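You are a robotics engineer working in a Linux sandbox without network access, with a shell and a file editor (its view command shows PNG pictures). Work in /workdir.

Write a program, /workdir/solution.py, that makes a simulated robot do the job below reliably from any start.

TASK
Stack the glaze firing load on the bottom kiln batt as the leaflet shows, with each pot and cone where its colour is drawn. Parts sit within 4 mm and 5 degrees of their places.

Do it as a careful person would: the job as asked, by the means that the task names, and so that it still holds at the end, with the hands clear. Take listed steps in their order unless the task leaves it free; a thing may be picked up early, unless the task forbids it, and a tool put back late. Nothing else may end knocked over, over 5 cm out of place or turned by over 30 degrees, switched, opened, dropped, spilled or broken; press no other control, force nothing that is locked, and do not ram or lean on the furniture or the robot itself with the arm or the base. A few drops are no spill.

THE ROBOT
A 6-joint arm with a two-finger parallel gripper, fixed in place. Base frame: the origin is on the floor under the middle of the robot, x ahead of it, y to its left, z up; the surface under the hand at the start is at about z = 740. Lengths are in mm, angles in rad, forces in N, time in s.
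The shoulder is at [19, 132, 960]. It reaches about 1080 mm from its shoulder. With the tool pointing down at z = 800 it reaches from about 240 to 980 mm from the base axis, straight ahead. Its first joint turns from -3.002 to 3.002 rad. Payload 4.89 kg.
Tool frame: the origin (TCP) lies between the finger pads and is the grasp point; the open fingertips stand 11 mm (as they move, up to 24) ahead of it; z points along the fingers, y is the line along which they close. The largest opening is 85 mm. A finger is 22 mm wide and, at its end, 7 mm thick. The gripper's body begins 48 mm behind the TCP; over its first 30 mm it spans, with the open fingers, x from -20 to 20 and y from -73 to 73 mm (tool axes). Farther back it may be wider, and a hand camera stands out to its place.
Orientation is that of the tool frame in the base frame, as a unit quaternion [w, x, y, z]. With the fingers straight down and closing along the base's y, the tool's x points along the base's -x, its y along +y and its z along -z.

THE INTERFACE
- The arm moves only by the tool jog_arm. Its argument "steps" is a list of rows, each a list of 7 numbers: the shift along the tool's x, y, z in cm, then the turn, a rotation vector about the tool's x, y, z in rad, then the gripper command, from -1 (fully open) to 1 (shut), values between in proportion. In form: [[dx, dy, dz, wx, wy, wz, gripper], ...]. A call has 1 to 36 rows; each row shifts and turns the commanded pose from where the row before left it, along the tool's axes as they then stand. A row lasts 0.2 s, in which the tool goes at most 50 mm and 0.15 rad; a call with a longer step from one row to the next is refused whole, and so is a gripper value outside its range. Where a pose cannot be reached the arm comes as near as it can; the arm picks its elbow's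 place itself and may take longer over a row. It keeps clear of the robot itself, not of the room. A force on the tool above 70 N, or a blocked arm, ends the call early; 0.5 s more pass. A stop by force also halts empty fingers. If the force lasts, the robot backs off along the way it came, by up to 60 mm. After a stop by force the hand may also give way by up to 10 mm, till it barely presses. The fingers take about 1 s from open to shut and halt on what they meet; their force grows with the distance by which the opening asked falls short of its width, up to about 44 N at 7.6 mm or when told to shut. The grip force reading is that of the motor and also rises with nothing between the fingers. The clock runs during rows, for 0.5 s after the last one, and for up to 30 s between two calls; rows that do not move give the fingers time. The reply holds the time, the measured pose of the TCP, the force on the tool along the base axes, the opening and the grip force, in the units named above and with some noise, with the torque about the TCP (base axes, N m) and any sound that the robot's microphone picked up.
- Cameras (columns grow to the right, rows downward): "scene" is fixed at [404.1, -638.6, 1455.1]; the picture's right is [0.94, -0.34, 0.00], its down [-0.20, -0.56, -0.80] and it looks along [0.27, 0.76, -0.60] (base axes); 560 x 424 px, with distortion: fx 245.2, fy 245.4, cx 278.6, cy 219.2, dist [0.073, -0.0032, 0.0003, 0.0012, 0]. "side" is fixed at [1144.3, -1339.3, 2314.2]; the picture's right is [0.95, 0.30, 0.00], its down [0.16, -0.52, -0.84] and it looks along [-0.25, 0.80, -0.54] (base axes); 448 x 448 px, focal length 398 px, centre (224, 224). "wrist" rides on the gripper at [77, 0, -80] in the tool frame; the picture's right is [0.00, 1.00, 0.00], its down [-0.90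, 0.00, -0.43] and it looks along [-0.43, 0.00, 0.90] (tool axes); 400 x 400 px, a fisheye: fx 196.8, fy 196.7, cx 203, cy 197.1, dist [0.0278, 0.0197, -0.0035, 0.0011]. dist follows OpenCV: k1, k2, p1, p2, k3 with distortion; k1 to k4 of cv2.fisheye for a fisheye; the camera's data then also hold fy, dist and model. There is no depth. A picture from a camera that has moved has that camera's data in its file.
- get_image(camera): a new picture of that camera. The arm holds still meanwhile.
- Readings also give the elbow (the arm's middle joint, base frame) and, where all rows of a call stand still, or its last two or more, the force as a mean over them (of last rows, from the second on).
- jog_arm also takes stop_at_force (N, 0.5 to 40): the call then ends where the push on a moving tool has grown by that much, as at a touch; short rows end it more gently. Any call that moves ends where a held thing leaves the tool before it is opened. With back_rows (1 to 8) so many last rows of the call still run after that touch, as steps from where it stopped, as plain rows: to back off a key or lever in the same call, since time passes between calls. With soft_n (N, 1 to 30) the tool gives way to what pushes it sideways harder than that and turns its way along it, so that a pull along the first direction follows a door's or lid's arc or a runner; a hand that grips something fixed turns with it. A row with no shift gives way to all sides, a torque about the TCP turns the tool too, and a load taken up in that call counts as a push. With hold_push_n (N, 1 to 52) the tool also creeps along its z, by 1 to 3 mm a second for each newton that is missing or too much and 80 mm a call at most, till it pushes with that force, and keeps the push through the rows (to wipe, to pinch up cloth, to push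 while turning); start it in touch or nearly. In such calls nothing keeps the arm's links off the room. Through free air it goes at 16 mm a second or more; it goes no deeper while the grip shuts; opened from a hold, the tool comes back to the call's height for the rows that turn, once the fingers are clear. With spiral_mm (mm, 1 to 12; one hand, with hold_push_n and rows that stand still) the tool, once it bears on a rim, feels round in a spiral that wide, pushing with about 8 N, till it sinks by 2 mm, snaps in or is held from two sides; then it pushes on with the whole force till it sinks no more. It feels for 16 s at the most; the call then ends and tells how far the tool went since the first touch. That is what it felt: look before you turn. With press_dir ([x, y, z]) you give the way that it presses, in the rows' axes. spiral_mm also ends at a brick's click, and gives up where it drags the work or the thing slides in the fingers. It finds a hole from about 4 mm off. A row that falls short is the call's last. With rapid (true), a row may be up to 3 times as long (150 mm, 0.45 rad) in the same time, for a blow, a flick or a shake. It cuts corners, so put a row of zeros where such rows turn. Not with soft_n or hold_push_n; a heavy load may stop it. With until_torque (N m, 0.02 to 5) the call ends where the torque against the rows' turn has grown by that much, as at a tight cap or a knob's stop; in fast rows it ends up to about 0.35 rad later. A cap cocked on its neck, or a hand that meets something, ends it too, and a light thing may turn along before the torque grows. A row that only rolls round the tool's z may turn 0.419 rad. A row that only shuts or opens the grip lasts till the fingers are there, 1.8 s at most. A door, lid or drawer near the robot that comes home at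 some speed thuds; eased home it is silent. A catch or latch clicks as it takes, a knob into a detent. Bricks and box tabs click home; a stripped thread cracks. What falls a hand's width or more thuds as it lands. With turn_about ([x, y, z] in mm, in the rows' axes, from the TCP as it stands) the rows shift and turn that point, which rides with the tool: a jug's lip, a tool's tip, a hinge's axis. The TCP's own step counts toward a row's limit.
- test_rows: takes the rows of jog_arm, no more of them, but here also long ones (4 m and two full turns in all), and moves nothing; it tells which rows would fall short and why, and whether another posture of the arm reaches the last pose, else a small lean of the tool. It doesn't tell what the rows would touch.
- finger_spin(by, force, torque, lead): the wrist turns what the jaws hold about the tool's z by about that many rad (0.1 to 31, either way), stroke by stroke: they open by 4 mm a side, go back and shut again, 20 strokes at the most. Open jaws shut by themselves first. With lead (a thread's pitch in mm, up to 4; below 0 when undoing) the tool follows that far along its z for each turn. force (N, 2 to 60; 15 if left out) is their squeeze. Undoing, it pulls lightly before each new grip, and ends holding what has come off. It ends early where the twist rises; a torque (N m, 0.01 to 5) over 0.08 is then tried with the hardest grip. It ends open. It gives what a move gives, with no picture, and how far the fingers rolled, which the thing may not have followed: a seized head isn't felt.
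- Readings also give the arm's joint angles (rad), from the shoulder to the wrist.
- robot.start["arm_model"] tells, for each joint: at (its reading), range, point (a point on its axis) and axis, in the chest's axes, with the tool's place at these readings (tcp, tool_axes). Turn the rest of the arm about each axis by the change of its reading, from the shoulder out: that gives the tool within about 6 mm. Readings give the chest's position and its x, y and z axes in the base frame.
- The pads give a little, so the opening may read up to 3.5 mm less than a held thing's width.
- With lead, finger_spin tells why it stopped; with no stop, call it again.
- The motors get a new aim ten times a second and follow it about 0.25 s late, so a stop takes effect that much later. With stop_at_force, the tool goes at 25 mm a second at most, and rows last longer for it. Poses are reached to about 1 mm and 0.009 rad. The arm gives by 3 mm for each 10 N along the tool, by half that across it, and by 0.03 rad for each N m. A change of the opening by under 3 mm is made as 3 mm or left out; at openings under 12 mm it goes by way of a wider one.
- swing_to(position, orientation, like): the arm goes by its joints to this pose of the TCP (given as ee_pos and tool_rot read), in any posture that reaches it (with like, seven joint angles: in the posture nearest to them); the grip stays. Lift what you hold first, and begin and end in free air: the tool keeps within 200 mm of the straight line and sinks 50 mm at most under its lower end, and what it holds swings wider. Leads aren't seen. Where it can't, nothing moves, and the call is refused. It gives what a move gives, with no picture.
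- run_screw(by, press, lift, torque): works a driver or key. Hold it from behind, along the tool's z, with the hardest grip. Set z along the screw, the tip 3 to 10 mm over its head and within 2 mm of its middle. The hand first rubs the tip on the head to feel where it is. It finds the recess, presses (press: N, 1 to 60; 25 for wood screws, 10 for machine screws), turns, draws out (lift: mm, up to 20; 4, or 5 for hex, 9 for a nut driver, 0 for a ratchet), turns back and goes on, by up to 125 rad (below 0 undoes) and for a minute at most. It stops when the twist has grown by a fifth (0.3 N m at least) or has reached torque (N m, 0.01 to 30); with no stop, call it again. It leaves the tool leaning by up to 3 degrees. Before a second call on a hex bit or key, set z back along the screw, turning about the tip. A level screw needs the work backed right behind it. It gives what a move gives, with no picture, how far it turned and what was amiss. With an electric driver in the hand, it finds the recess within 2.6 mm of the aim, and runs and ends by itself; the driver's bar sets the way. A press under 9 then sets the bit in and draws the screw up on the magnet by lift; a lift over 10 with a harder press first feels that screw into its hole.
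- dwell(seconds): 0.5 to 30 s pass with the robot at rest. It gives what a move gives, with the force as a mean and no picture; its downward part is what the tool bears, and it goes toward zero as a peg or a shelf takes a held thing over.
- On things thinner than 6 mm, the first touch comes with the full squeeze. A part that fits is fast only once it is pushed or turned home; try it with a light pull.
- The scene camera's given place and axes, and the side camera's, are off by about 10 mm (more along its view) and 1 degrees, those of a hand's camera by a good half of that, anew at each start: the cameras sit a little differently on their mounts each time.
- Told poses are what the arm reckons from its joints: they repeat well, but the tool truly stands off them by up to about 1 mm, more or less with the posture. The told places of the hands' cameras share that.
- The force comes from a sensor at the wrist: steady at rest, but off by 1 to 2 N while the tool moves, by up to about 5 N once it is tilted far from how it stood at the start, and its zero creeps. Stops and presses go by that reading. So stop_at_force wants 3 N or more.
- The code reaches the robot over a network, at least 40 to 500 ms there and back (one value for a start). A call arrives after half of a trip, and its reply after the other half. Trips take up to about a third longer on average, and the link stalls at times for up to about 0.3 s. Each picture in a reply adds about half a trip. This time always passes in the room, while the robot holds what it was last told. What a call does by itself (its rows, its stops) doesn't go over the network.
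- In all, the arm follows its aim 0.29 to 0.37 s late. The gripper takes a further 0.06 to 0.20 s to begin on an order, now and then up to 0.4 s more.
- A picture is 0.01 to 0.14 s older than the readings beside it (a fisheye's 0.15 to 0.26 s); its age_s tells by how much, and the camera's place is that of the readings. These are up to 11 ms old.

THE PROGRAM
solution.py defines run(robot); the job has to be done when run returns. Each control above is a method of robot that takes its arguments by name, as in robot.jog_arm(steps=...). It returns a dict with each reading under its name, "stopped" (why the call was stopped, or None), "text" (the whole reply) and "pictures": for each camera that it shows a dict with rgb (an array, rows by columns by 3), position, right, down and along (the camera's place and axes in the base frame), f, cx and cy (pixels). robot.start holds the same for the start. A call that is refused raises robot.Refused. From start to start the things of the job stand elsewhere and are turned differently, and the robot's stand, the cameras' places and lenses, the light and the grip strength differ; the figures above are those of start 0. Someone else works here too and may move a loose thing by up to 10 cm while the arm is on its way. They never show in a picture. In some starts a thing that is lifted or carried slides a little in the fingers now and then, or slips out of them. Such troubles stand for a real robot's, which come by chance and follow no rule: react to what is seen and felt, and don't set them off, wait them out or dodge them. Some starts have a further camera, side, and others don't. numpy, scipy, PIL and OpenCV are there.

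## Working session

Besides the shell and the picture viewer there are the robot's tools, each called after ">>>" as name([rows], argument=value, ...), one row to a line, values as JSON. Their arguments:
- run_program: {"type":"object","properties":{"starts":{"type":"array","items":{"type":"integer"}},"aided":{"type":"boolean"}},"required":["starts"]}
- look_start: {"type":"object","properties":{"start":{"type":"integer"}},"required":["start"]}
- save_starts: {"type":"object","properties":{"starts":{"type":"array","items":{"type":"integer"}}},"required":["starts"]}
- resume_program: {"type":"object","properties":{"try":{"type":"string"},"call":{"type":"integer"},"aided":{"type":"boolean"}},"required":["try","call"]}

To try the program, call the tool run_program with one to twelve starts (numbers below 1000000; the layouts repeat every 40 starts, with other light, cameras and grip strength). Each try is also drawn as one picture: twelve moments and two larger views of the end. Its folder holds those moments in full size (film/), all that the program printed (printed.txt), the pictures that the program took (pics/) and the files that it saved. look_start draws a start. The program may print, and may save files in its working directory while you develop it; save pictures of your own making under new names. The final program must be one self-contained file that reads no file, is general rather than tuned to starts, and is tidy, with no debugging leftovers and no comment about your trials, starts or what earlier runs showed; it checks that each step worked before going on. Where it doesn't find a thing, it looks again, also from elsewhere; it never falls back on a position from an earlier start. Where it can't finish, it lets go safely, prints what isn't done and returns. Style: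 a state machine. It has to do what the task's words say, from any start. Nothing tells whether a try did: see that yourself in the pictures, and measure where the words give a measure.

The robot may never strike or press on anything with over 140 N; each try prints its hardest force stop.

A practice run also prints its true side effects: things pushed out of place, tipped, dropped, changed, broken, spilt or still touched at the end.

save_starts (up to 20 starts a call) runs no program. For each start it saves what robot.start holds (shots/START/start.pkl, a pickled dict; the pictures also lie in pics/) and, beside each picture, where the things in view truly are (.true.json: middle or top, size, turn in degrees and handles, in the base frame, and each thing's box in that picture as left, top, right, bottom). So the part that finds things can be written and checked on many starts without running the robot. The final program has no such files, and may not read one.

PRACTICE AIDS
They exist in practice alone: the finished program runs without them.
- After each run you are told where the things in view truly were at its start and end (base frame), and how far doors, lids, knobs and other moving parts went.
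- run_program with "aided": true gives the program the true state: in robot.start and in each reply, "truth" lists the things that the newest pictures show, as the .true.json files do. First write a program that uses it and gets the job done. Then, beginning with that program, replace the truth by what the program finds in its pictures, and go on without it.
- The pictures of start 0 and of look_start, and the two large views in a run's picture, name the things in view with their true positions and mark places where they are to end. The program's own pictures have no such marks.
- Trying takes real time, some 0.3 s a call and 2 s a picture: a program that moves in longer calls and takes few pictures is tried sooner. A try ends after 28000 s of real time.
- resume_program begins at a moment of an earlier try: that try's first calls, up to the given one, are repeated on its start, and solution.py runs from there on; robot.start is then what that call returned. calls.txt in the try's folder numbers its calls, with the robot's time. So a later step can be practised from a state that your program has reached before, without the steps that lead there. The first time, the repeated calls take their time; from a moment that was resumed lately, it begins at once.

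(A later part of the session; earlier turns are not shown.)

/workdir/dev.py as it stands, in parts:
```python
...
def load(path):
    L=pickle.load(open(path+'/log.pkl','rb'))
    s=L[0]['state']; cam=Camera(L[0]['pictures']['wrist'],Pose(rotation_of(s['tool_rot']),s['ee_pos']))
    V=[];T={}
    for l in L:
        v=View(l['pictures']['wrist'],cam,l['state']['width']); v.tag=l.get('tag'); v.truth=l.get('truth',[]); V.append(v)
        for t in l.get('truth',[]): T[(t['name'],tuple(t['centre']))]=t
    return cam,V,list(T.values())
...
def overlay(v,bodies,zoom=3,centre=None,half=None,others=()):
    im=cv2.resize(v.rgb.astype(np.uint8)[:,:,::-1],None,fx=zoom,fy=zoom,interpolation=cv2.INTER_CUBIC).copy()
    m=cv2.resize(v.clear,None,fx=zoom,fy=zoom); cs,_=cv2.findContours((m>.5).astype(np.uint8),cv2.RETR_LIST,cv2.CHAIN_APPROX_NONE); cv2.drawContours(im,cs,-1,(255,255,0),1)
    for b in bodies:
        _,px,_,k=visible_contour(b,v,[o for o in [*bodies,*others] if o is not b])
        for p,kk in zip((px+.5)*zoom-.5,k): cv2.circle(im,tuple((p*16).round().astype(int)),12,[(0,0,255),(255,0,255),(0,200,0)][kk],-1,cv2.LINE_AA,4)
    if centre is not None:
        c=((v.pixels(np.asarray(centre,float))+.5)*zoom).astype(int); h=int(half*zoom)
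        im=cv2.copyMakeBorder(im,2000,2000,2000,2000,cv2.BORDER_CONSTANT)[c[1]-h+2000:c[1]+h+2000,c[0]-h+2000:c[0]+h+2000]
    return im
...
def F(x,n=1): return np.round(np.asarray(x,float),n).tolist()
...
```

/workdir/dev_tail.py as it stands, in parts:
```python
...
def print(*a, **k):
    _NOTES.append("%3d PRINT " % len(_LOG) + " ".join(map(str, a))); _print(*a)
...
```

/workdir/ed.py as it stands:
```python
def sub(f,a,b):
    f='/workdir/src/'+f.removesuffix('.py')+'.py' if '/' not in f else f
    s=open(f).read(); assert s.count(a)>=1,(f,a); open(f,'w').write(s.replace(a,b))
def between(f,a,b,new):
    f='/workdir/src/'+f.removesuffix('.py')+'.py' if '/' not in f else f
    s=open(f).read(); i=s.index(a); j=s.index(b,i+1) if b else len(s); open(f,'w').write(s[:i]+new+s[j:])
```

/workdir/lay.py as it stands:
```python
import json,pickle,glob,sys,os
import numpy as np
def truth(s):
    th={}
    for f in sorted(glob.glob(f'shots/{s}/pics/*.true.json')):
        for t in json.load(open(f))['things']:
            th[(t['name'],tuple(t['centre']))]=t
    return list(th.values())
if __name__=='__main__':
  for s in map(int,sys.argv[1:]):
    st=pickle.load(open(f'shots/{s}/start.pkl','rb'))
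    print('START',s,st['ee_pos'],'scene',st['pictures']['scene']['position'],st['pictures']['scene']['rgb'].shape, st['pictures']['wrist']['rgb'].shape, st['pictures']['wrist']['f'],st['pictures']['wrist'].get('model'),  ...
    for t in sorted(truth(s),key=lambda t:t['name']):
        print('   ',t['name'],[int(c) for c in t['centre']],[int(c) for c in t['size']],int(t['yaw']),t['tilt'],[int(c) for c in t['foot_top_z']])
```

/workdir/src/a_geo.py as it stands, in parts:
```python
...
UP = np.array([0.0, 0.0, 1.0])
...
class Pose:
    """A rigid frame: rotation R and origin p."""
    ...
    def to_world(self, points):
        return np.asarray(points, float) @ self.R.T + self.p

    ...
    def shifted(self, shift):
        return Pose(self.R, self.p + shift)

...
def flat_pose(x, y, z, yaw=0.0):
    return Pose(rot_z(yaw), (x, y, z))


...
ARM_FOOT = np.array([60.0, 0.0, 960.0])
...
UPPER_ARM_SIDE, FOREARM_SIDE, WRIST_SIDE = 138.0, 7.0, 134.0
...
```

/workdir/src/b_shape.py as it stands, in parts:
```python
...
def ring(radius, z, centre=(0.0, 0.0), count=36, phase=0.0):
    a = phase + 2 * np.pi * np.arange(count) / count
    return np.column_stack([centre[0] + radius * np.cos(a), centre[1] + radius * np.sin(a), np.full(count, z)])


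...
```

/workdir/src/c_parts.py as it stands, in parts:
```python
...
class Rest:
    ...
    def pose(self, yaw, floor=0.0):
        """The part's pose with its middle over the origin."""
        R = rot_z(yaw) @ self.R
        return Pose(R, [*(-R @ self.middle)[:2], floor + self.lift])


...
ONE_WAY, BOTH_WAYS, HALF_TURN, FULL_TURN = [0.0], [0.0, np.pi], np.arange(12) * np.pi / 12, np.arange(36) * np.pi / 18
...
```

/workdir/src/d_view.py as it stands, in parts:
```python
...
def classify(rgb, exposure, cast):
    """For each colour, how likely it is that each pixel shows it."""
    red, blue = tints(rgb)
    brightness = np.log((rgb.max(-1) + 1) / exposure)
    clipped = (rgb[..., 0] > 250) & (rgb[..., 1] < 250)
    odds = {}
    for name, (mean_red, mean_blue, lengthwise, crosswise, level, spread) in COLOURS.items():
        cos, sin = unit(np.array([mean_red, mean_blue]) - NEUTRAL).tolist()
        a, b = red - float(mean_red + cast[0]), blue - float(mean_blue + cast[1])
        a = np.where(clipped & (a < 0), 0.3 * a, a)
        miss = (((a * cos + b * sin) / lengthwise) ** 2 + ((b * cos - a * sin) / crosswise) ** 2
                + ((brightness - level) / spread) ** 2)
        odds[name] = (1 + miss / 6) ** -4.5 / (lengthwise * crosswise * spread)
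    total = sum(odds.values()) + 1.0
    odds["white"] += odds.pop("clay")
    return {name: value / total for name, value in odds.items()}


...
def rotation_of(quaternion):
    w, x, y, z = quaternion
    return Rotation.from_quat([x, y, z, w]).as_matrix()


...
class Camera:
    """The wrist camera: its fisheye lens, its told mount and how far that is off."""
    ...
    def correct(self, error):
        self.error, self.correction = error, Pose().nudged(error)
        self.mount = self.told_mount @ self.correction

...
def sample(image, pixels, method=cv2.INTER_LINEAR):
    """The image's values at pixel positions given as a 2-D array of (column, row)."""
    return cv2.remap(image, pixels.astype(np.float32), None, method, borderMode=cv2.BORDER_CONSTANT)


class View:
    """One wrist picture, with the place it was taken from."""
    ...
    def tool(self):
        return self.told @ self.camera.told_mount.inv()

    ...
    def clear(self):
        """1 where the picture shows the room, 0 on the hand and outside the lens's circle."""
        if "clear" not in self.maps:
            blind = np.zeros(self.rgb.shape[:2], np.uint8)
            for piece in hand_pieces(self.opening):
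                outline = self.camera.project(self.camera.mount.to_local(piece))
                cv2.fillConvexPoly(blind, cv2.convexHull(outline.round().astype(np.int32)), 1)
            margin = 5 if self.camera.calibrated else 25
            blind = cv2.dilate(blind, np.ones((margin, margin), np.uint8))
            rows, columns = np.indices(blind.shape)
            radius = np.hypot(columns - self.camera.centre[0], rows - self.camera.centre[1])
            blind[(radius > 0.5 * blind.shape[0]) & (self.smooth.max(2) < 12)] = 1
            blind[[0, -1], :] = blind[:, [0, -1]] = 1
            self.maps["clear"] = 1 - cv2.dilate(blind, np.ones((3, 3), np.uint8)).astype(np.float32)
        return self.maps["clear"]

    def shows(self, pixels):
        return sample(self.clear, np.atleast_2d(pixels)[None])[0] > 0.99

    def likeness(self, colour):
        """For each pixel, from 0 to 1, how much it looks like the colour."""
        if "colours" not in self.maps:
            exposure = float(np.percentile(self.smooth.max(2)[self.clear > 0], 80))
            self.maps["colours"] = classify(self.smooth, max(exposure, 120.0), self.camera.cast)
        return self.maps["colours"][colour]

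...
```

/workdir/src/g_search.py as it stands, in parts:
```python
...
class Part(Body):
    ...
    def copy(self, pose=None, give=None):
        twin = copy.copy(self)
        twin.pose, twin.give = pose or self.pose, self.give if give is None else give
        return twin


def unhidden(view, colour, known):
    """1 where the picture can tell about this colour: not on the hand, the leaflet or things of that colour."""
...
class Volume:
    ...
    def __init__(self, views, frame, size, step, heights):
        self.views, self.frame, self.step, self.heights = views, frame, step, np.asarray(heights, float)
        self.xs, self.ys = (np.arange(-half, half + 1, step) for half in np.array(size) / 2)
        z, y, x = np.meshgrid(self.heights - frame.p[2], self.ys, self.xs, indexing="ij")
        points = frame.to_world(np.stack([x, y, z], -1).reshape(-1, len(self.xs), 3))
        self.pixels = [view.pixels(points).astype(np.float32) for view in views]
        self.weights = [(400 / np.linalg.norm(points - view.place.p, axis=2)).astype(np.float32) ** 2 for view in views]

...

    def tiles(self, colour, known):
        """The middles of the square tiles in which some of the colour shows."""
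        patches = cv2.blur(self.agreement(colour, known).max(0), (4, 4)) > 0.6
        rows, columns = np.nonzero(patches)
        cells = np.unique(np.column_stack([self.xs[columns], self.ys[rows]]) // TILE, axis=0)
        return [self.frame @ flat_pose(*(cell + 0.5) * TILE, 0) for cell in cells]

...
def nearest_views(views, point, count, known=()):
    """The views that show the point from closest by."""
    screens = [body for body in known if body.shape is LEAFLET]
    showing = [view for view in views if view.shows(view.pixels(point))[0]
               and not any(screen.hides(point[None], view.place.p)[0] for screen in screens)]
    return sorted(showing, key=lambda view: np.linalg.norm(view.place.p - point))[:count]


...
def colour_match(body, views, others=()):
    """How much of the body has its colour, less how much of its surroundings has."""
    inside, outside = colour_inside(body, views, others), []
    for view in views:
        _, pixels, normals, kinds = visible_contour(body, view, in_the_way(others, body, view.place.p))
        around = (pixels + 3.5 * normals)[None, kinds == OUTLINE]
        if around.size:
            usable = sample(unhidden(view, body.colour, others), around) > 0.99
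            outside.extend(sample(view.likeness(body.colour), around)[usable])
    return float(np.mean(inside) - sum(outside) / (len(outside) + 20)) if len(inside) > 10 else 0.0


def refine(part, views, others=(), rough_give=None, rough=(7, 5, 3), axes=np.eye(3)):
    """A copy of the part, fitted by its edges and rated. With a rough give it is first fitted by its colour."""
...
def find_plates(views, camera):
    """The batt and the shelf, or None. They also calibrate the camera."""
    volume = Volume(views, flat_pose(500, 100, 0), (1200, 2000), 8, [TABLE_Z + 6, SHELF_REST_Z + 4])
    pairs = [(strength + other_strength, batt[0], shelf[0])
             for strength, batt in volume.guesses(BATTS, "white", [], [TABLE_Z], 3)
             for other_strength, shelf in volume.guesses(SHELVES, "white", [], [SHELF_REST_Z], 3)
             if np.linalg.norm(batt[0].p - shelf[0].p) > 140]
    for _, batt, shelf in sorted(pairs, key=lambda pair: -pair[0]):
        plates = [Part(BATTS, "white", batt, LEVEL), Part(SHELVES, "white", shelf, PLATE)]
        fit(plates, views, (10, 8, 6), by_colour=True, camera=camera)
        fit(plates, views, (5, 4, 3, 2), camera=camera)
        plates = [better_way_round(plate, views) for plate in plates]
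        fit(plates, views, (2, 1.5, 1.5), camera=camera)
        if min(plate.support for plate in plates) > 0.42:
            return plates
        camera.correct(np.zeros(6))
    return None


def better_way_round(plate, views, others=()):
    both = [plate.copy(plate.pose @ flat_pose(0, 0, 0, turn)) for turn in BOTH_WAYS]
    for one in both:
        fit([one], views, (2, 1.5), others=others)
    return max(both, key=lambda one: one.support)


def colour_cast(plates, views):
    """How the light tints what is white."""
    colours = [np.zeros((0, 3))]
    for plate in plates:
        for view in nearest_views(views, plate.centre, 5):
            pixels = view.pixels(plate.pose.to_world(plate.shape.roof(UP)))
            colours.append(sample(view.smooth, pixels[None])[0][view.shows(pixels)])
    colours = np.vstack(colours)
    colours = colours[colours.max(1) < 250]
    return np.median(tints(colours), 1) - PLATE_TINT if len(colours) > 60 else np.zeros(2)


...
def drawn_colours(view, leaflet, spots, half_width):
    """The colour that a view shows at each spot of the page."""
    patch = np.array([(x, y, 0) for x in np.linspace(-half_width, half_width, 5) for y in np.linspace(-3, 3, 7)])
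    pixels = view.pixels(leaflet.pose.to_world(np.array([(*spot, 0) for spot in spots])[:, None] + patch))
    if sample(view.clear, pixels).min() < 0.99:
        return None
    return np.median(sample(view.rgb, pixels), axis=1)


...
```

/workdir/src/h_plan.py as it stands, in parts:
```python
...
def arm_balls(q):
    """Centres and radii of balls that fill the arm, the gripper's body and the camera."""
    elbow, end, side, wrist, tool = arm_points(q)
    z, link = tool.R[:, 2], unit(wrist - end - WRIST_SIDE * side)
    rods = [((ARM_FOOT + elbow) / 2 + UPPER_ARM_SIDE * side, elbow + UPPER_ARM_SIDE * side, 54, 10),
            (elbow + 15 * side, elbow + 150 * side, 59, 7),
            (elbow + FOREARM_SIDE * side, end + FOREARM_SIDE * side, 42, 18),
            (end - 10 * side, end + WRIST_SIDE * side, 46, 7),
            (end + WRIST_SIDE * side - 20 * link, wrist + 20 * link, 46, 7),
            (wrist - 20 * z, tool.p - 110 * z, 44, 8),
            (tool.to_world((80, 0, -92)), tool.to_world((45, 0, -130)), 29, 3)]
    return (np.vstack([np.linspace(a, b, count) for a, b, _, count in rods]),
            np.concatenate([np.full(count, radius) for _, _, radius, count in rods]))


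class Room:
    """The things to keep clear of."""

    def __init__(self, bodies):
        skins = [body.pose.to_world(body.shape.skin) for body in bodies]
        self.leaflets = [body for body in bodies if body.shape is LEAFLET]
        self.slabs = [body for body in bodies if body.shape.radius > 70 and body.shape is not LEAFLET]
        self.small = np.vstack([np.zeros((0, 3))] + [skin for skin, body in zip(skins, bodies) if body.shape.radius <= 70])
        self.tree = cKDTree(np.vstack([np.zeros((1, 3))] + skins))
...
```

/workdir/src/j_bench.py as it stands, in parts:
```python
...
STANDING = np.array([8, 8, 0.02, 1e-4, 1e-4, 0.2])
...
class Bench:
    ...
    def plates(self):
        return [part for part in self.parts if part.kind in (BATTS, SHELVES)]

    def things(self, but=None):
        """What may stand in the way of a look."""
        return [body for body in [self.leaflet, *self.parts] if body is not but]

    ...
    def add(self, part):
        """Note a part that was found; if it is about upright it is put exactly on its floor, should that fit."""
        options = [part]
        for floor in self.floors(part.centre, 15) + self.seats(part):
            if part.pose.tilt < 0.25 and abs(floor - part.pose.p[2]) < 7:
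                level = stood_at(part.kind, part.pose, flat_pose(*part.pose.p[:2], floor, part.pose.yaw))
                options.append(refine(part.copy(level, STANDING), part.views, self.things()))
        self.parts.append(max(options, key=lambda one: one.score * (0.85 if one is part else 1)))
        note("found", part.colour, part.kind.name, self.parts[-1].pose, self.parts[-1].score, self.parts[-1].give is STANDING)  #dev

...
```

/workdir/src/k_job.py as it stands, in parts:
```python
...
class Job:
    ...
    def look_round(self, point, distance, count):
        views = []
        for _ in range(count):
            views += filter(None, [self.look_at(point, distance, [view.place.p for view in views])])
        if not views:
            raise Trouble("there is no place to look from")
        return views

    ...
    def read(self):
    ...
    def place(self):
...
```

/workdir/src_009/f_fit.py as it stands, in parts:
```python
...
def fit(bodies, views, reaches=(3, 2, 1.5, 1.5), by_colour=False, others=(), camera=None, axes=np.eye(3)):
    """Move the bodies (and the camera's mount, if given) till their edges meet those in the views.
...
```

View /workdir/runs/010_start21/film.png

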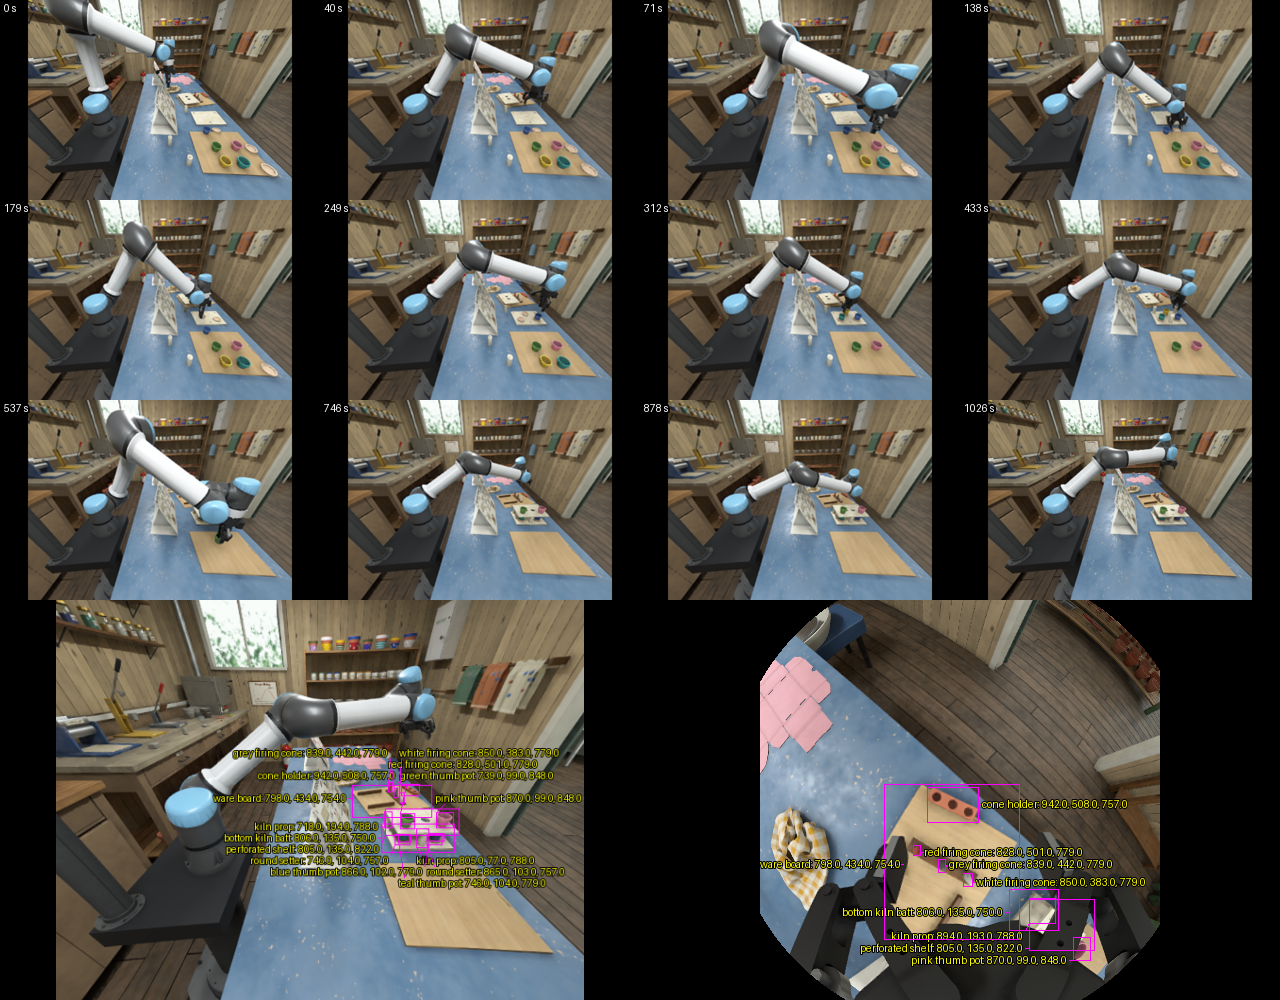

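```bash
cd /workdir && cat t_feas.py
```

```text
from dev import *
from lay import truth
def layout(s):
    T=truth(s); batt=Part(BATTS,'white',tpose(named(T,'batt')[0])); sh=Part(SHELVES,'white',tpose(named(T,'shelf')[0]))
    lp={0:(561,62,88),32:(584,71,88.6),2:(591,123,87),4:(563,-23,89.5),5:(561,99,91.3),9:(556,129,80.3),15:(612,58,87.6),18:(366,476,146.8),13:(856,29,-87)}.get(s)
    if lp is None: lp=(sh.pose.p[0]-150,sh.pose.p[1]-330,88)
    L=Body(LEAFLET,Pose(rot_z(np.radians(lp[2]))@rot([LEAFLET_SLOPE,0,0]),[lp[0],lp[1],743.5]))
    P={}
    for t in T:
        for k in(SETTERS,POTS,PROPS,HOLDERS,CONES):
            if t['name'].split()[-1]==k.name:
                R=rot_z(np.radians(t['yaw']))
                if t['tilt']>50: R=R@rot([0,np.radians(t['tilt']),0])
                c=np.array(t['centre'],float); p=c-R@k.shape.middle
                if t['tilt']<3: p[2]=t['foot_top_z'][0]
                P.setdefault(k,[]).append(Part(k,t['name'].split()[0],Pose(R,p))); P[k][-1].t=t['tilt']
    c=P.get(CONES,[])
    if len(c)==2: c.append(Part(CONES,'grey',Pose(c[0].pose.R,(c[0].pose.p+c[1].pose.p)/2))); c[-1].t=0
    return batt,sh,L,P
if __name__=='__main__':
  for s in map(int,sys.argv[1:]):
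    t0=time.time(); batt,sh,L,P=layout(s); sh.t=0
    B=batt.pose; S=B@flat_pose(0,0,12+PROP_HEIGHT); H=S@flat_pose(*HOLDER_SPOT,8)
    pots={p.colour:p for p in P[POTS]}; cones={p.colour:p for p in P[CONES]}
    jobs=[(p,B@flat_pose(*x,12)) for p,x in zip(P[SETTERS],SETTER_SPOTS)]+[(pots.get(c),B@flat_pose(*x,17)) for c,x in zip(['blue','yellow','teal'],SETTER_SPOTS)]+[(p,B@flat_pose(*x,12)) for p,x in zip(P[PROPS],STUD_SPOTS)]+[(sh,S)]+[(pots.get(c),S@flat_pose(*x,8)) for c,x in zip(['pink','green'],SHELF_POT_SPOTS)]+[(P[HOLDERS][0],H)]+[(cones.get(c),H@flat_pose(*x,4)) for c,x in zip(['red','white','grey'],CONE_SPOTS)]
    allb=[batt,sh,L]+sum(P.values(),[]); o=[]
    for p,g in jobs:
        if p is None: continue
        cost,grip,tool=plan_move(p,g,[b for b in allb if b is not p])
        r=np.linalg.norm((p.centre-ARM_FOOT)[:2]); az=np.arctan2(p.centre[1],p.centre[0]-60)
        if cost>3: o.append(f"{p.kind.name}:{cost:.1f}(r{r:.0f},t{p.t}"+(f",yaw{np.degrees(wrap(p.pose.yaw-az,np.pi)):.0f}" if p.kind is HOLDERS else '')+(f",w{grip.sort[0]},l{np.degrees(grip.sort[1]):.0f})" if grip else ')'))
        p.pose=g
    print(s,round(time.time()-t0),'batt r',round(np.linalg.norm((B.p-ARM_FOOT)[:2])),*o,flush=True)
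```

```bash
cd /workdir && ls runs/010_start26/pics | head -20; python - <<'E'
import cv2,glob,numpy as np
fs=sorted(glob.glob('/workdir/runs/010_start26/pics/*wrist.png'))[:13]; print(fs)
ims=[cv2.resize(cv2.imread(f),(300,300)) for f in fs[1:13]]
cv2.imwrite('/workdir/v/a.png',np.vstack([np.hstack(ims[i:i+6]) for i in (0,6)]))
E
```

```text
000_scene.json
000_scene.png
000_side.json
000_side.png
000_wrist.json
000_wrist.png
004_wrist.json
004_wrist.png
006_wrist.json
006_wrist.png
009_wrist.json
009_wrist.png
012_wrist.json
012_wrist.png
014_wrist.json
014_wrist.png
017_wrist.json
017_wrist.png
021_wrist.json
021_wrist.png
['/workdir/runs/010_start26/pics/000_wrist.png', '/workdir/runs/010_start26/pics/004_wrist.png', '/workdir/runs/010_start26/pics/006_wrist.png', '/workdir/runs/010_start26/pics/009_wrist.png', '/workdir/runs/010_start26/pics/012_wrist.png', '/workdir/runs/010_start26/pics/014_wrist.png', '/workdir/runs/010_start26/pics/017_wrist.png', '/workdir/runs/010_start26/pics/021_wrist.png', '/workdir/runs/010_start26/pics/023_wrist.png', '/workdir/runs/010_start26/pics/026_wrist.png', '/workdir/runs/010_start26/pics/029_wrist.png', '/workdir/runs/010_start26/pics/031_wrist.png', '/workdir/runs/010_start26/pics/034_wrist.png']
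```

View /workdir/v/a.png

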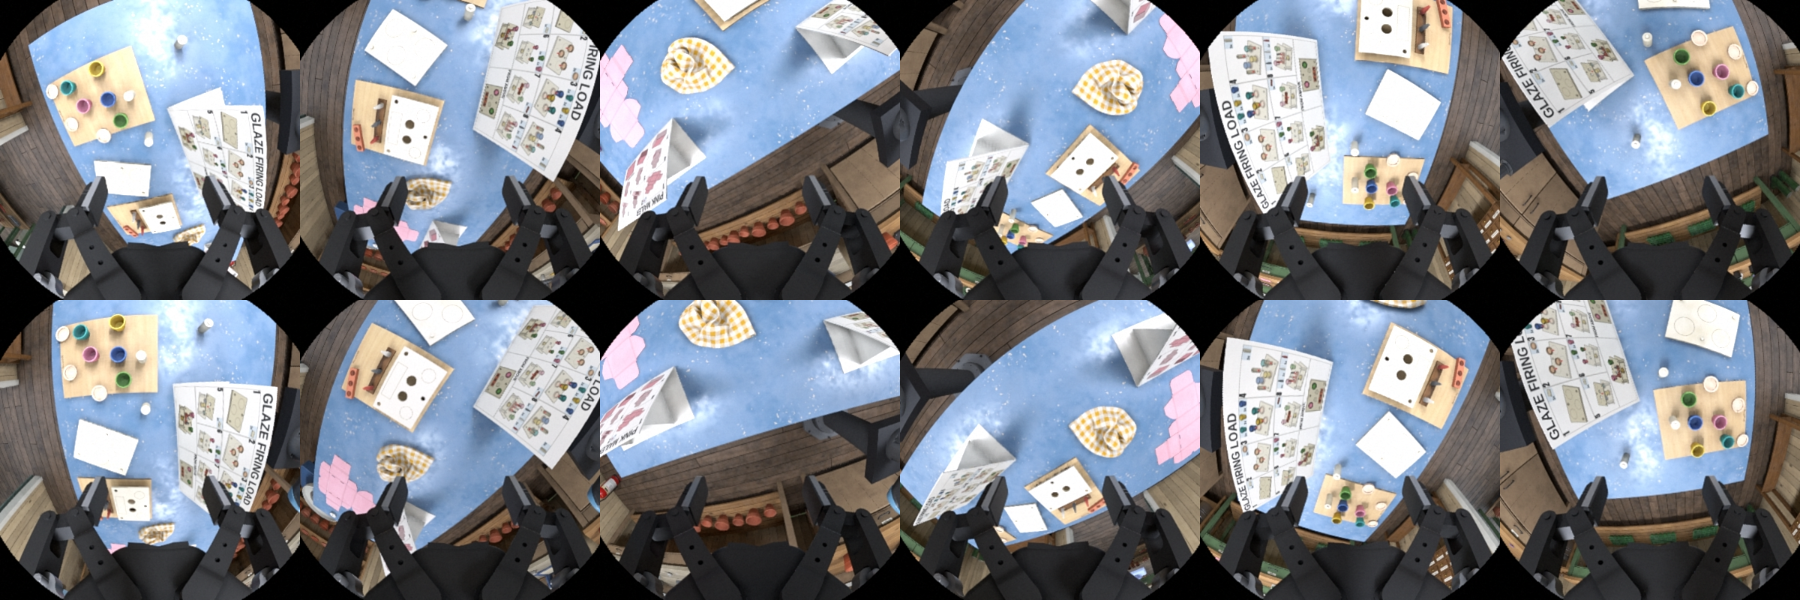

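```bash
cd /workdir && export OMP_NUM_THREADS=1 OPENBLAS_NUM_THREADS=1; cat runs/010_start26/pics/004_wrist.json; grep -n "likeness\|\.rgb\|\.smooth\|\.views" src/*.py | cut -c1-190
```

```text
{"position": [657.7, -240.8, 1208.8], "right": [-0.9656, 0.26, -0.0028], "down": [0.2336, 0.8719, 0.4305], "along": [0.1144, 0.415, -0.9027], "f": 196.8, "cx": 203.0, "cy": 197.1, "fy": 196.7, "dist": [0.0278, 0.0197, -0.0035, 0.0011], "model": "fisheye", "age_s": 0.213}src/d_view.py:116:        self.rgb = np.asarray(picture["rgb"], np.float32)
src/d_view.py:117:        self.smooth = cv2.GaussianBlur(self.rgb, (0, 0), 0.6)
src/d_view.py:139:            blind = np.zeros(self.rgb.shape[:2], np.uint8)
src/d_view.py:147:            blind[(radius > 0.5 * blind.shape[0]) & (self.smooth.max(2) < 12)] = 1
src/d_view.py:155:    def likeness(self, colour):
src/d_view.py:158:            exposure = float(np.percentile(self.smooth.max(2)[self.clear > 0], 80))
src/d_view.py:159:            self.maps["colours"] = classify(self.smooth, max(exposure, 120.0), self.camera.cast)
src/d_view.py:166:            x, y = (cv2.Sobel(self.smooth, cv2.CV_32F, *order, scale=1 / 8) for order in ((1, 0), (0, 1)))
src/d_view.py:173:        mask = np.zeros(self.rgb.shape[:2], np.uint8)
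src/f_fit.py:54:    colours = sample(view.smooth, lines, cv2.INTER_CUBIC)
src/f_fit.py:67:    total = np.cumsum(sample(view.likeness(colour), lines), axis=1)
src/g_search.py:19:        self.kind, self.held, self.views = kind, False, []
src/g_search.py:54:        self.views, self.frame, self.step, self.heights = views, frame, step, np.asarray(heights, float)
src/g_search.py:63:        for view, pixels, weight in zip(self.views, self.pixels, self.weights):
src/g_search.py:65:            votes = votes + weight * sample(view.likeness(colour) * usable, pixels)
src/g_search.py:134:        inside.extend(sample(view.likeness(body.colour), pixels[None])[0][keep])
src/g_search.py:146:            outside.extend(sample(view.likeness(body.colour), around)[usable])
src/g_search.py:246:            best.views = near
src/g_search.py:283:            colours.append(sample(view.smooth, pixels[None])[0][view.shows(pixels)])
src/g_search.py:342:    return np.median(sample(view.rgb, pixels), axis=1)
src/j_bench.py:194:                    seen.views = near
src/j_bench.py:207:                options.append(refine(part.copy(level, STANDING), part.views, self.things()))
src/j_bench.py:231:        candidates = fit_guesses(volume.guesses(kind, colour, known, floors, count + 2), kind, colour, volume.views, known)
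src/j_bench.py:238:            guesses = outline_guesses(volume.views, tiles, kind, known, count + 4)
src/j_bench.py:239:            candidates += fit_guesses(guesses, kind, colour, volume.views, known)
src/k_job.py:35:        self.views, self.shunned = [], []
src/k_job.py:132:            self.views.append(arm.look())
src/k_job.py:133:        plates = find_plates(self.views, arm.camera)
src/k_job.py:137:        for view in self.views:
src/k_job.py:139:        leaflet = find_leaflet(self.views, plates)
src/k_job.py:148:        self.views += self.look_round(plates[0].centre, 200, 4)
src/k_job.py:149:        fit(plates, self.views, (4, 3, 2, 1.5, 1.5), others=[self.bench.leaflet], camera=camera)
src/k_job.py:150:        fit([self.bench.leaflet], self.views)
src/k_job.py:151:        camera.cast = colour_cast(plates, self.views)
src/k_job.py:152:        for view in self.views:
src/k_job.py:194:            views += self.views
```

```bash
cd /workdir && export OMP_NUM_THREADS=1 OPENBLAS_NUM_THREADS=1; python - <<'E'
from ed import *
sub('d_view','''        self.rgb = np.asarray(picture["rgb"], np.float32)
        self.smooth = cv2.GaussianBlur(self.rgb, (0, 0), 0.6)''','''        self.rgb = np.ascontiguousarray(picture["rgb"], np.uint8)
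        self.smooth = cv2.GaussianBlur(self.rgb.astype(np.float32), (0, 0), 0.6)''')
sub('d_view','np.ones((3, 3), np.uint8)).astype(np.float32)\n        return self.maps["clear"]','np.ones((3, 3), np.uint8))\n        return self.maps["clear"]')
sub('d_view','[None])[0] > 0.99','[None])[0] > 0')
sub('d_view','''    def likeness(self, colour):
        """For each pixel, from 0 to 1, how much it looks like the colour."""''','''    def likeness(self, colour, pixels):
        """From 0 to 1, how much the picture looks like the colour at the pixels."""''')
sub('d_view','''        return self.maps["colours"][colour]''','''        return sample(self.maps["colours"][colour], pixels) / np.float32(255)''')
sub('d_view','''"""For each colour, how likely it is that each pixel shows it."""''','''"""For each colour, how likely it is (0 to 255) that each pixel shows it."""''')
sub('d_view','return {name: value / total for name, value in odds.items()}','return {name: (255 * value / total + 0.5).astype(np.uint8) for name, value in odds.items()}')
sub('d_view','''    """The image's values at pixel positions given as a 2-D array of (column, row)."""
    return cv2.remap(image, pixels.astype(np.float32), None, method, borderMode=cv2.BORDER_CONSTANT)''','''    """The image's values at pixel positions given as a 2-D array of (column, row)."""
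    if pixels.dtype == np.int16:
        return cv2.remap(image, pixels, None, cv2.INTER_NEAREST, borderMode=cv2.BORDER_CONSTANT)
    return cv2.remap(image, pixels.astype(np.float32), None, method, borderMode=cv2.BORDER_CONSTANT)''')
sub('f_fit','sample(view.likeness(colour), lines)','view.likeness(colour, lines)')
sub('g_search','sample(view.likeness(body.colour), pixels[None])','view.likeness(body.colour, pixels[None])')
sub('g_search','sample(view.likeness(body.colour), around)','view.likeness(body.colour, around)')
sub('g_search','others), around) > 0.99','others), around) > 0')
sub('g_search','sample(view.clear, pixels).min() < 0.99','not sample(view.clear, pixels).all()')
between('g_search','        z, y, x = np.meshgrid(self.heights - frame','    def tiles','''        x, y = np.meshgrid(self.xs, self.ys)
        plan = frame.to_world(np.dstack([x, y, np.full(x.shape, -frame.p[2])]))
        self.pixels = [np.vstack([view.pixels(plan + z * UP).round().astype(np.int16) for z in heights]) for view in views]
        self.weights = [(400 / np.linalg.norm(plan + np.mean(heights) * UP - view.place.p, axis=2)).astype(np.float32) ** 2
                        for view in views]

    def agreement(self, colour, known=()):
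        votes, voters, layout = 0.0, 0.25, (len(self.heights), len(self.ys), len(self.xs))
        for view, pixels, weight in zip(self.views, self.pixels, self.weights):
            say = weight * sample(unhidden(view, colour, known), pixels).reshape(layout)
            votes, voters = votes + say * view.likeness(colour, pixels).reshape(layout), voters + say
        return votes / voters

''')
sub('j_bench','''        options = [part]
''','''        options, views, part.views = [part], part.views, []
''')
sub('j_bench','refine(part.copy(level, STANDING), part.views, self.things())','refine(part.copy(level, STANDING), views, self.things())')
sub('k_job','''            views += self.views
''','''            views, self.views = views + self.views, []
''')
between('h_plan','    rods = [','class Room','''    rods = [(ARM_FOOT + UPPER_ARM_SIDE * side, elbow + UPPER_ARM_SIDE * side, (73, 73), 18),
            (elbow + 15 * side, elbow + 170 * side, (68, 68), 7),
            (elbow + FOREARM_SIDE * side, end + FOREARM_SIDE * side, (68, 48), 18),
            (end - 10 * side, end + WRIST_SIDE * side, (48, 48), 7),
            (end + WRIST_SIDE * side - 20 * link, wrist + 20 * link, (48, 48), 7),
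            (wrist - 20 * z, tool.p - 110 * z, (48, 44), 8),
            (tool.to_world((80, 0, -92)), tool.to_world((45, 0, -130)), (29, 29), 3)]
    return (np.vstack([np.linspace(a, b, count) for a, b, _, count in rods]),
            np.concatenate([np.linspace(*radii, count) for _, _, radii, count in rods]))


''')
E
sed -i 's/m=cv2.resize(v.clear,None/m=cv2.resize(v.clear.astype(np.float32),None/' dev.py
grep -n "distance_upper_bound" src/h_plan.py
cat >> dev.py <<'E'
def from_pics(name,first=0,last=10**9,widths=85):
    import json
    V=[];cam=None
    for f in sorted(glob.glob(f'/workdir/runs/{name}/pics/*_wrist.json')):
        J=json.load(open(f)); J['rgb']=cv2.imread(f[:-4]+'png')[:,:,::-1]; n=int(os.path.basename(f)[:3])
        if cam is None: cam=Camera(J,Pose(rotation_of([0,0,1,0]),np.array(J['position'])-rotation_of([0,0,1,0])@[77,0,-80]))
        elif first<=n<=last: V.append(View(J,cam,widths))
    return cam,V
E
cat > t.py <<'E'
from dev import *
import g_search
cam,V=from_pics('010_start26'); O=V[:6]
old=g_search.better_way_round
def bw(plate,views,others=()):
    both=[plate.copy(plate.pose@flat_pose(0,0,0,t)) for t in BOTH_WAYS]
    for one in both: fit([one],views,(2,1.5),others=others)
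    print(plate.kind.name,[(F(o.pose.p),F(np.degrees(o.pose.yaw)),round(o.support,3),o.seen) for o in both]); return max(both,key=lambda o:o.support)
g_search.better_way_round=bw
print(find_plates(O,cam),cam.error); print(find_plates(V[:12],cam),cam.error); print(len(V))
E
python t.py; python t_search.py 009_start3; python -c "
import re
s=open('t_feas.py').read().replace('9:(556,129,80.3),','9:(556,129,80.3),21:(557,176,84.8),'); open('t_feas.py','w').write(s)"
```

```text
37:        distances = self.tree.query(centres, distance_upper_bound=100)[0]
batt [([872.0, 78.7, 740.0], 161.8, 0.354, 1402), ([872.1, 78.8, 740.0], -18.2, 0.326, 1396)]
shelf [([755.7, 335.3, 766.4], 93.4, 0.298, 2204), ([755.6, 334.9, 767.5], -86.6, 0.276, 2237)]
batt [([868.9, 75.5, 740.0], 160.6, 0.458, 1416), ([868.9, 75.5, 740.0], -19.4, 0.427, 1409)]
shelf [([643.7, 582.9, 764.4], 29.3, 0.192, 1433), ([642.3, 582.6, 763.7], -150.5, 0.166, 1434)]
batt [([759.2, 337.4, 740.0], 93.8, 0.312, 1463), ([759.3, 337.2, 740.0], -86.2, 0.316, 1452)]
shelf [([860.7, 83.3, 744.0], 162.0, 0.238, 1905), ([860.7, 83.3, 743.9], -18.0, 0.237, 1908)]
batt [([645.6, 617.3, 740.0], 20.0, 0.251, 1027), ([645.9, 616.7, 740.0], -159.4, 0.224, 1028)]
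shelf [([862.6, 72.0, 765.6], 160.3, 0.242, 2080), ([862.5, 72.0, 765.7], -19.7, 0.221, 2124)]
batt [([645.1, 605.5, 740.0], 29.1, 0.172, 960), ([644.3, 605.5, 740.0], -150.9, 0.155, 958)]
shelf [([761.1, 334.7, 768.1], 93.2, 0.34, 2187), ([760.9, 334.7, 768.0], -86.7, 0.29, 2226)]
batt [([758.0, 337.8, 740.0], 94.2, 0.352, 1499), ([758.0, 337.7, 740.0], -85.8, 0.357, 1487)]
shelf [([633.3, 581.7, 752.5], 35.5, 0.179, 1436), ([632.2, 582.0, 750.6], -144.6, 0.173, 1442)]
None [0. 0. 0. 0. 0. 0.]
batt [([869.2, 75.2, 740.0], 160.5, 0.489, 2940), ([869.2, 75.2, 740.0], -19.5, 0.418, 2939)]
shelf [([769.6, 332.4, 769.3], 92.3, 0.6, 4226), ([769.5, 332.4, 769.7], -87.7, 0.455, 4261)]
[<g_search.Part object at 0x7fa5f280b9d0>, <g_search.Part object at 0x7fa5f280ba70>] [-1.32969354  0.06240353 -9.40496659  0.00210646  0.00378022  0.00122309]
28
009_start3 54 bw:0!4mm0deg sw:73 pb:48 py:57 pt:54 pp:52 pg:55 ht:69 sw:67,65,65 pw:58,54,54 cr:53!4mm0deg cw:52 cg:55
```

```bash
cd /workdir && export OMP_NUM_THREADS=1 OPENBLAS_NUM_THREADS=1; python - <<'E'
import cv2,glob,numpy as np
fs=sorted(glob.glob('/workdir/runs/010_start26/pics/*wrist.png'))
ims=[cv2.imread(f) for f in fs[13:19]+fs[19:27:4]]
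cv2.imwrite('/workdir/v/a.png',np.vstack([np.hstack(ims[i:i+4]) for i in (0,4)]))
E
```

```text
(no output)
```

View /workdir/v/a.png

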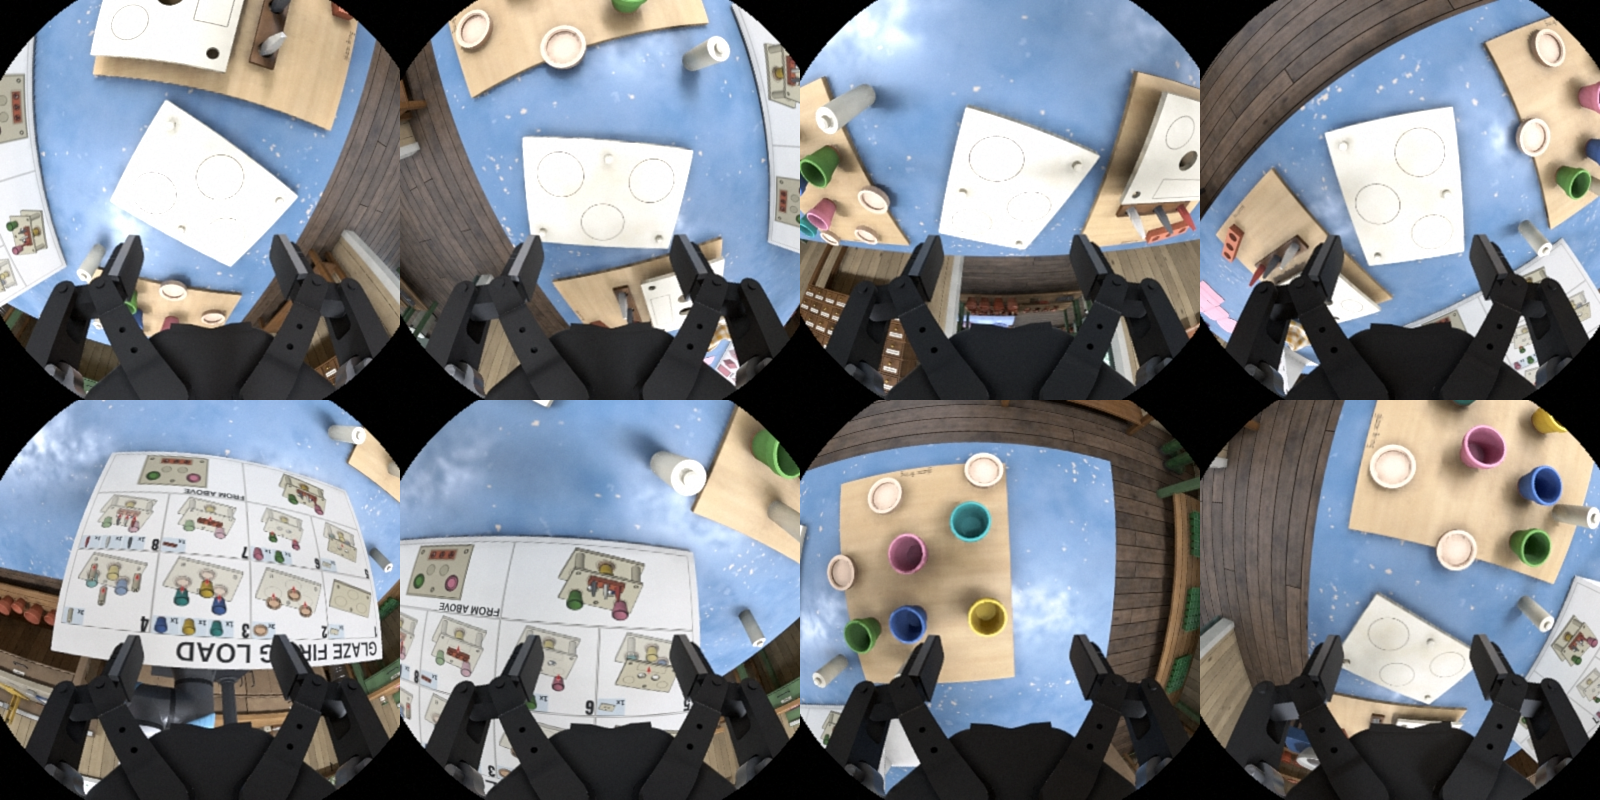

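```bash
cd /workdir && export OMP_NUM_THREADS=1 OPENBLAS_NUM_THREADS=1; python - <<'E'
from ed import *
between('g_search','        fit(plates, views, (5, 4, 3, 2), camera=camera)','def colour_cast','''        fit(plates, views, (5, 4, 3, 2), camera=camera)
        for shifts in (ring(10.0, 0, count=6), []):
            for plate in plates:
                reseat(plate, views, shifts)
            fit(plates, views, (4, 3, 2, 1.5, 1.5), camera=camera)
        if min(plate.support for plate in plates) > 0.38:
            return plates
        camera.correct(np.zeros(6))
    return None


def reseat(plate, views, shifts=()):
    """Put a plate where it fits best: either way round, and from its own or a shifted start."""
    tries = [plate.copy(plate.pose.shifted(shift) @ flat_pose(0, 0, 0, turn)) for shift in [0.0, *shifts] for turn in BOTH_WAYS]
    for one in tries:
        fit([one], views, (4, 3, 2, 1.5) if len(shifts) else (2, 1.5))
    plate.pose = max(tries, key=lambda one: one.support).pose


''')
sub('k_job','''        self.views += self.look_round(plates[0].centre, 200, 4)
''','''        self.views += self.look_round(plates[0].centre, 200, 4)
        fit(plates, self.views, (4, 3, 2), others=[self.bench.leaflet], camera=camera)
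        for plate in plates:
            reseat(plate, nearest_views(self.views, plate.centre, 5))
''')
sub('k_job','fit(plates, self.views, (4, 3, 2, 1.5, 1.5), others=[self.bench.leaflet], camera=camera)','fit(plates, self.views, (3, 2, 1.5, 1.5), others=[self.bench.leaflet], camera=camera)')
sub('h_plan','distance_upper_bound=100','distance_upper_bound=125')
E
cat > t.py <<'E'
from dev import *
for n in ['010_start26','010_start9','010_start6','010_start21','010_start29','009_start0','009_start1','009_start2','009_start3','009_start5']:
  cam,V=from_pics(n)
  for O in ([V[:6],V[6:12]] if '26' in n else [V[:6]]):
    cam.correct(np.zeros(6)); t0=time.time(); P=find_plates(O,cam); print(n,P and [(F(o.pose.p),F(np.degrees(o.pose.yaw)),round(o.support,3)) for o in P],F(time.time()-t0))
E
python t.py & python t_feas.py $(seq 0 19) > /tmp/f1.txt; wait; python t_feas.py $(seq 20 29) > /tmp/f2.txt & python t_feas.py $(seq 30 39) > /tmp/f3.txt; wait; cat /tmp/f[123].txt
```

```text
010_start26 [([869.1, 75.1, 740.0], 160.5, 0.451), ([769.7, 332.5, 769.3], 92.2, 0.56)] 2.8
010_start26 [([869.3, 75.4, 740.0], 160.5, 0.529), ([769.4, 332.3, 770.1], 92.3, 0.644)] 2.6
010_start9 [([849.8, 178.8, 740.0], 175.0, 0.786), ([710.1, 433.4, 769.7], 94.7, 0.731)] 2.6
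010_start6 [([818.2, 82.4, 740.0], 168.1, 0.789), ([726.5, 403.8, 769.2], 88.9, 0.755)] 2.7
010_start21 [([806.0, 135.2, 740.0], 179.7, 0.745), ([723.5, 420.7, 769.5], 100.5, 0.7)] 2.4
010_start29 [([846.2, 172.7, 740.0], -6.6, 0.7), ([718.7, 434.3, 769.5], 89.5, 0.629)] 2.5
009_start0 [([775.9, 34.4, 740.0], 94.7, 0.641), ([710.5, 336.5, 769.1], 88.7, 0.614)] 2.8
009_start1 [([749.1, 172.0, 740.0], 6.7, 0.544), ([707.0, 410.4, 769.6], 91.2, 0.501)] 2.7
009_start2 [([770.6, 198.6, 740.0], -76.3, 0.799), ([706.7, 517.2, 770.2], 93.4, 0.743)] 2.5
009_start3 [([765.8, 110.3, 740.0], 93.1, 0.806), ([706.1, 415.4, 769.7], 89.9, 0.771)] 2.5
009_start5 [([860.5, 143.2, 740.0], 170.9, 0.782), ([714.8, 408.1, 769.8], 83.1, 0.73)] 2.6
Still running in the background as job /tmp/bash_jobs.1000/fbeb78236e36 (pid 27222).
```

```bash
cat /tmp/f[123].txt
```

```text
0 39 batt r 715
1 34 batt r 711
2 34 batt r 736 holder:5.6(r968,t0,yaw-59,w6,l-24)
3 34 batt r 714 holder:6.3(r952,t0,yaw84,w5,l-24)
4 33 batt r 742 pot:inf(r686,t61)
5 33 batt r 813 holder:3.3(r993,t0,yaw-10,w3,l16)
6 34 batt r 762
7 31 batt r 777
8 28 batt r 790 holder:4.4(r1028,t0,yaw-8,w2,l24)
9 30 batt r 810 holder:6.1(r1011,t0,yaw49,w2,l32)
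10 31 batt r 775 holder:3.5(r969,t0,yaw52,w4,l32) cone:3.1(r949,t0,w0,l16)
11 30 batt r 805 holder:6.9(r968,t0,yaw90,w5,l-32)
12 29 batt r 768
13 37 batt r 587
14 38 batt r 677
15 33 batt r 851 holder:7.3(r992,t0,yaw61,w6,l-32)
16 38 batt r 784
17 34 batt r 722
18 31 batt r 781 holder:8.3(r1021,t0,yaw-52,w3,l32)
19 23 batt r 726 holder:3.6(r938,t0,yaw-66,w6,l-32)
20 34 batt r 812 setter:3.8(r984,t0,w1,l32)
21 28 batt r 758 holder:inf(r1015,t0,yaw74)
22 30 batt r 797 prop:inf(r681,t90)
23 31 batt r 805 holder:3.2(r1001,t0,yaw28,w5,l-32)
24 28 batt r 697 holder:3.9(r942,t0,yaw-72,w0,l-24)
25 33 batt r 710 holder:5.8(r1003,t0,yaw49,w7,l-32)
26 35 batt r 814 holder:9.3(r995,t0,yaw81,w7,l-32)
27 29 batt r 720 prop:inf(r652,t90)
28 35 batt r 823
29 27 batt r 804 prop:inf(r517,t90)
30 34 batt r 780 prop:inf(r484,t0)
31 33 batt r 716
32 30 batt r 740
33 31 batt r 694
34 26 batt r 803
35 30 batt r 806 holder:5.9(r942,t0,yaw-78,w0,l16)
36 28 batt r 723 prop:4.0(r572,t0,w2,l-60) holder:7.7(r975,t0,yaw-78,w5,l-24)
37 33 batt r 847 prop:inf(r506,t0)
38 33 batt r 755 prop:inf(r586,t0) holder:6.7(r952,t0,yaw69,w2,l16)
39 33 batt r 747
```

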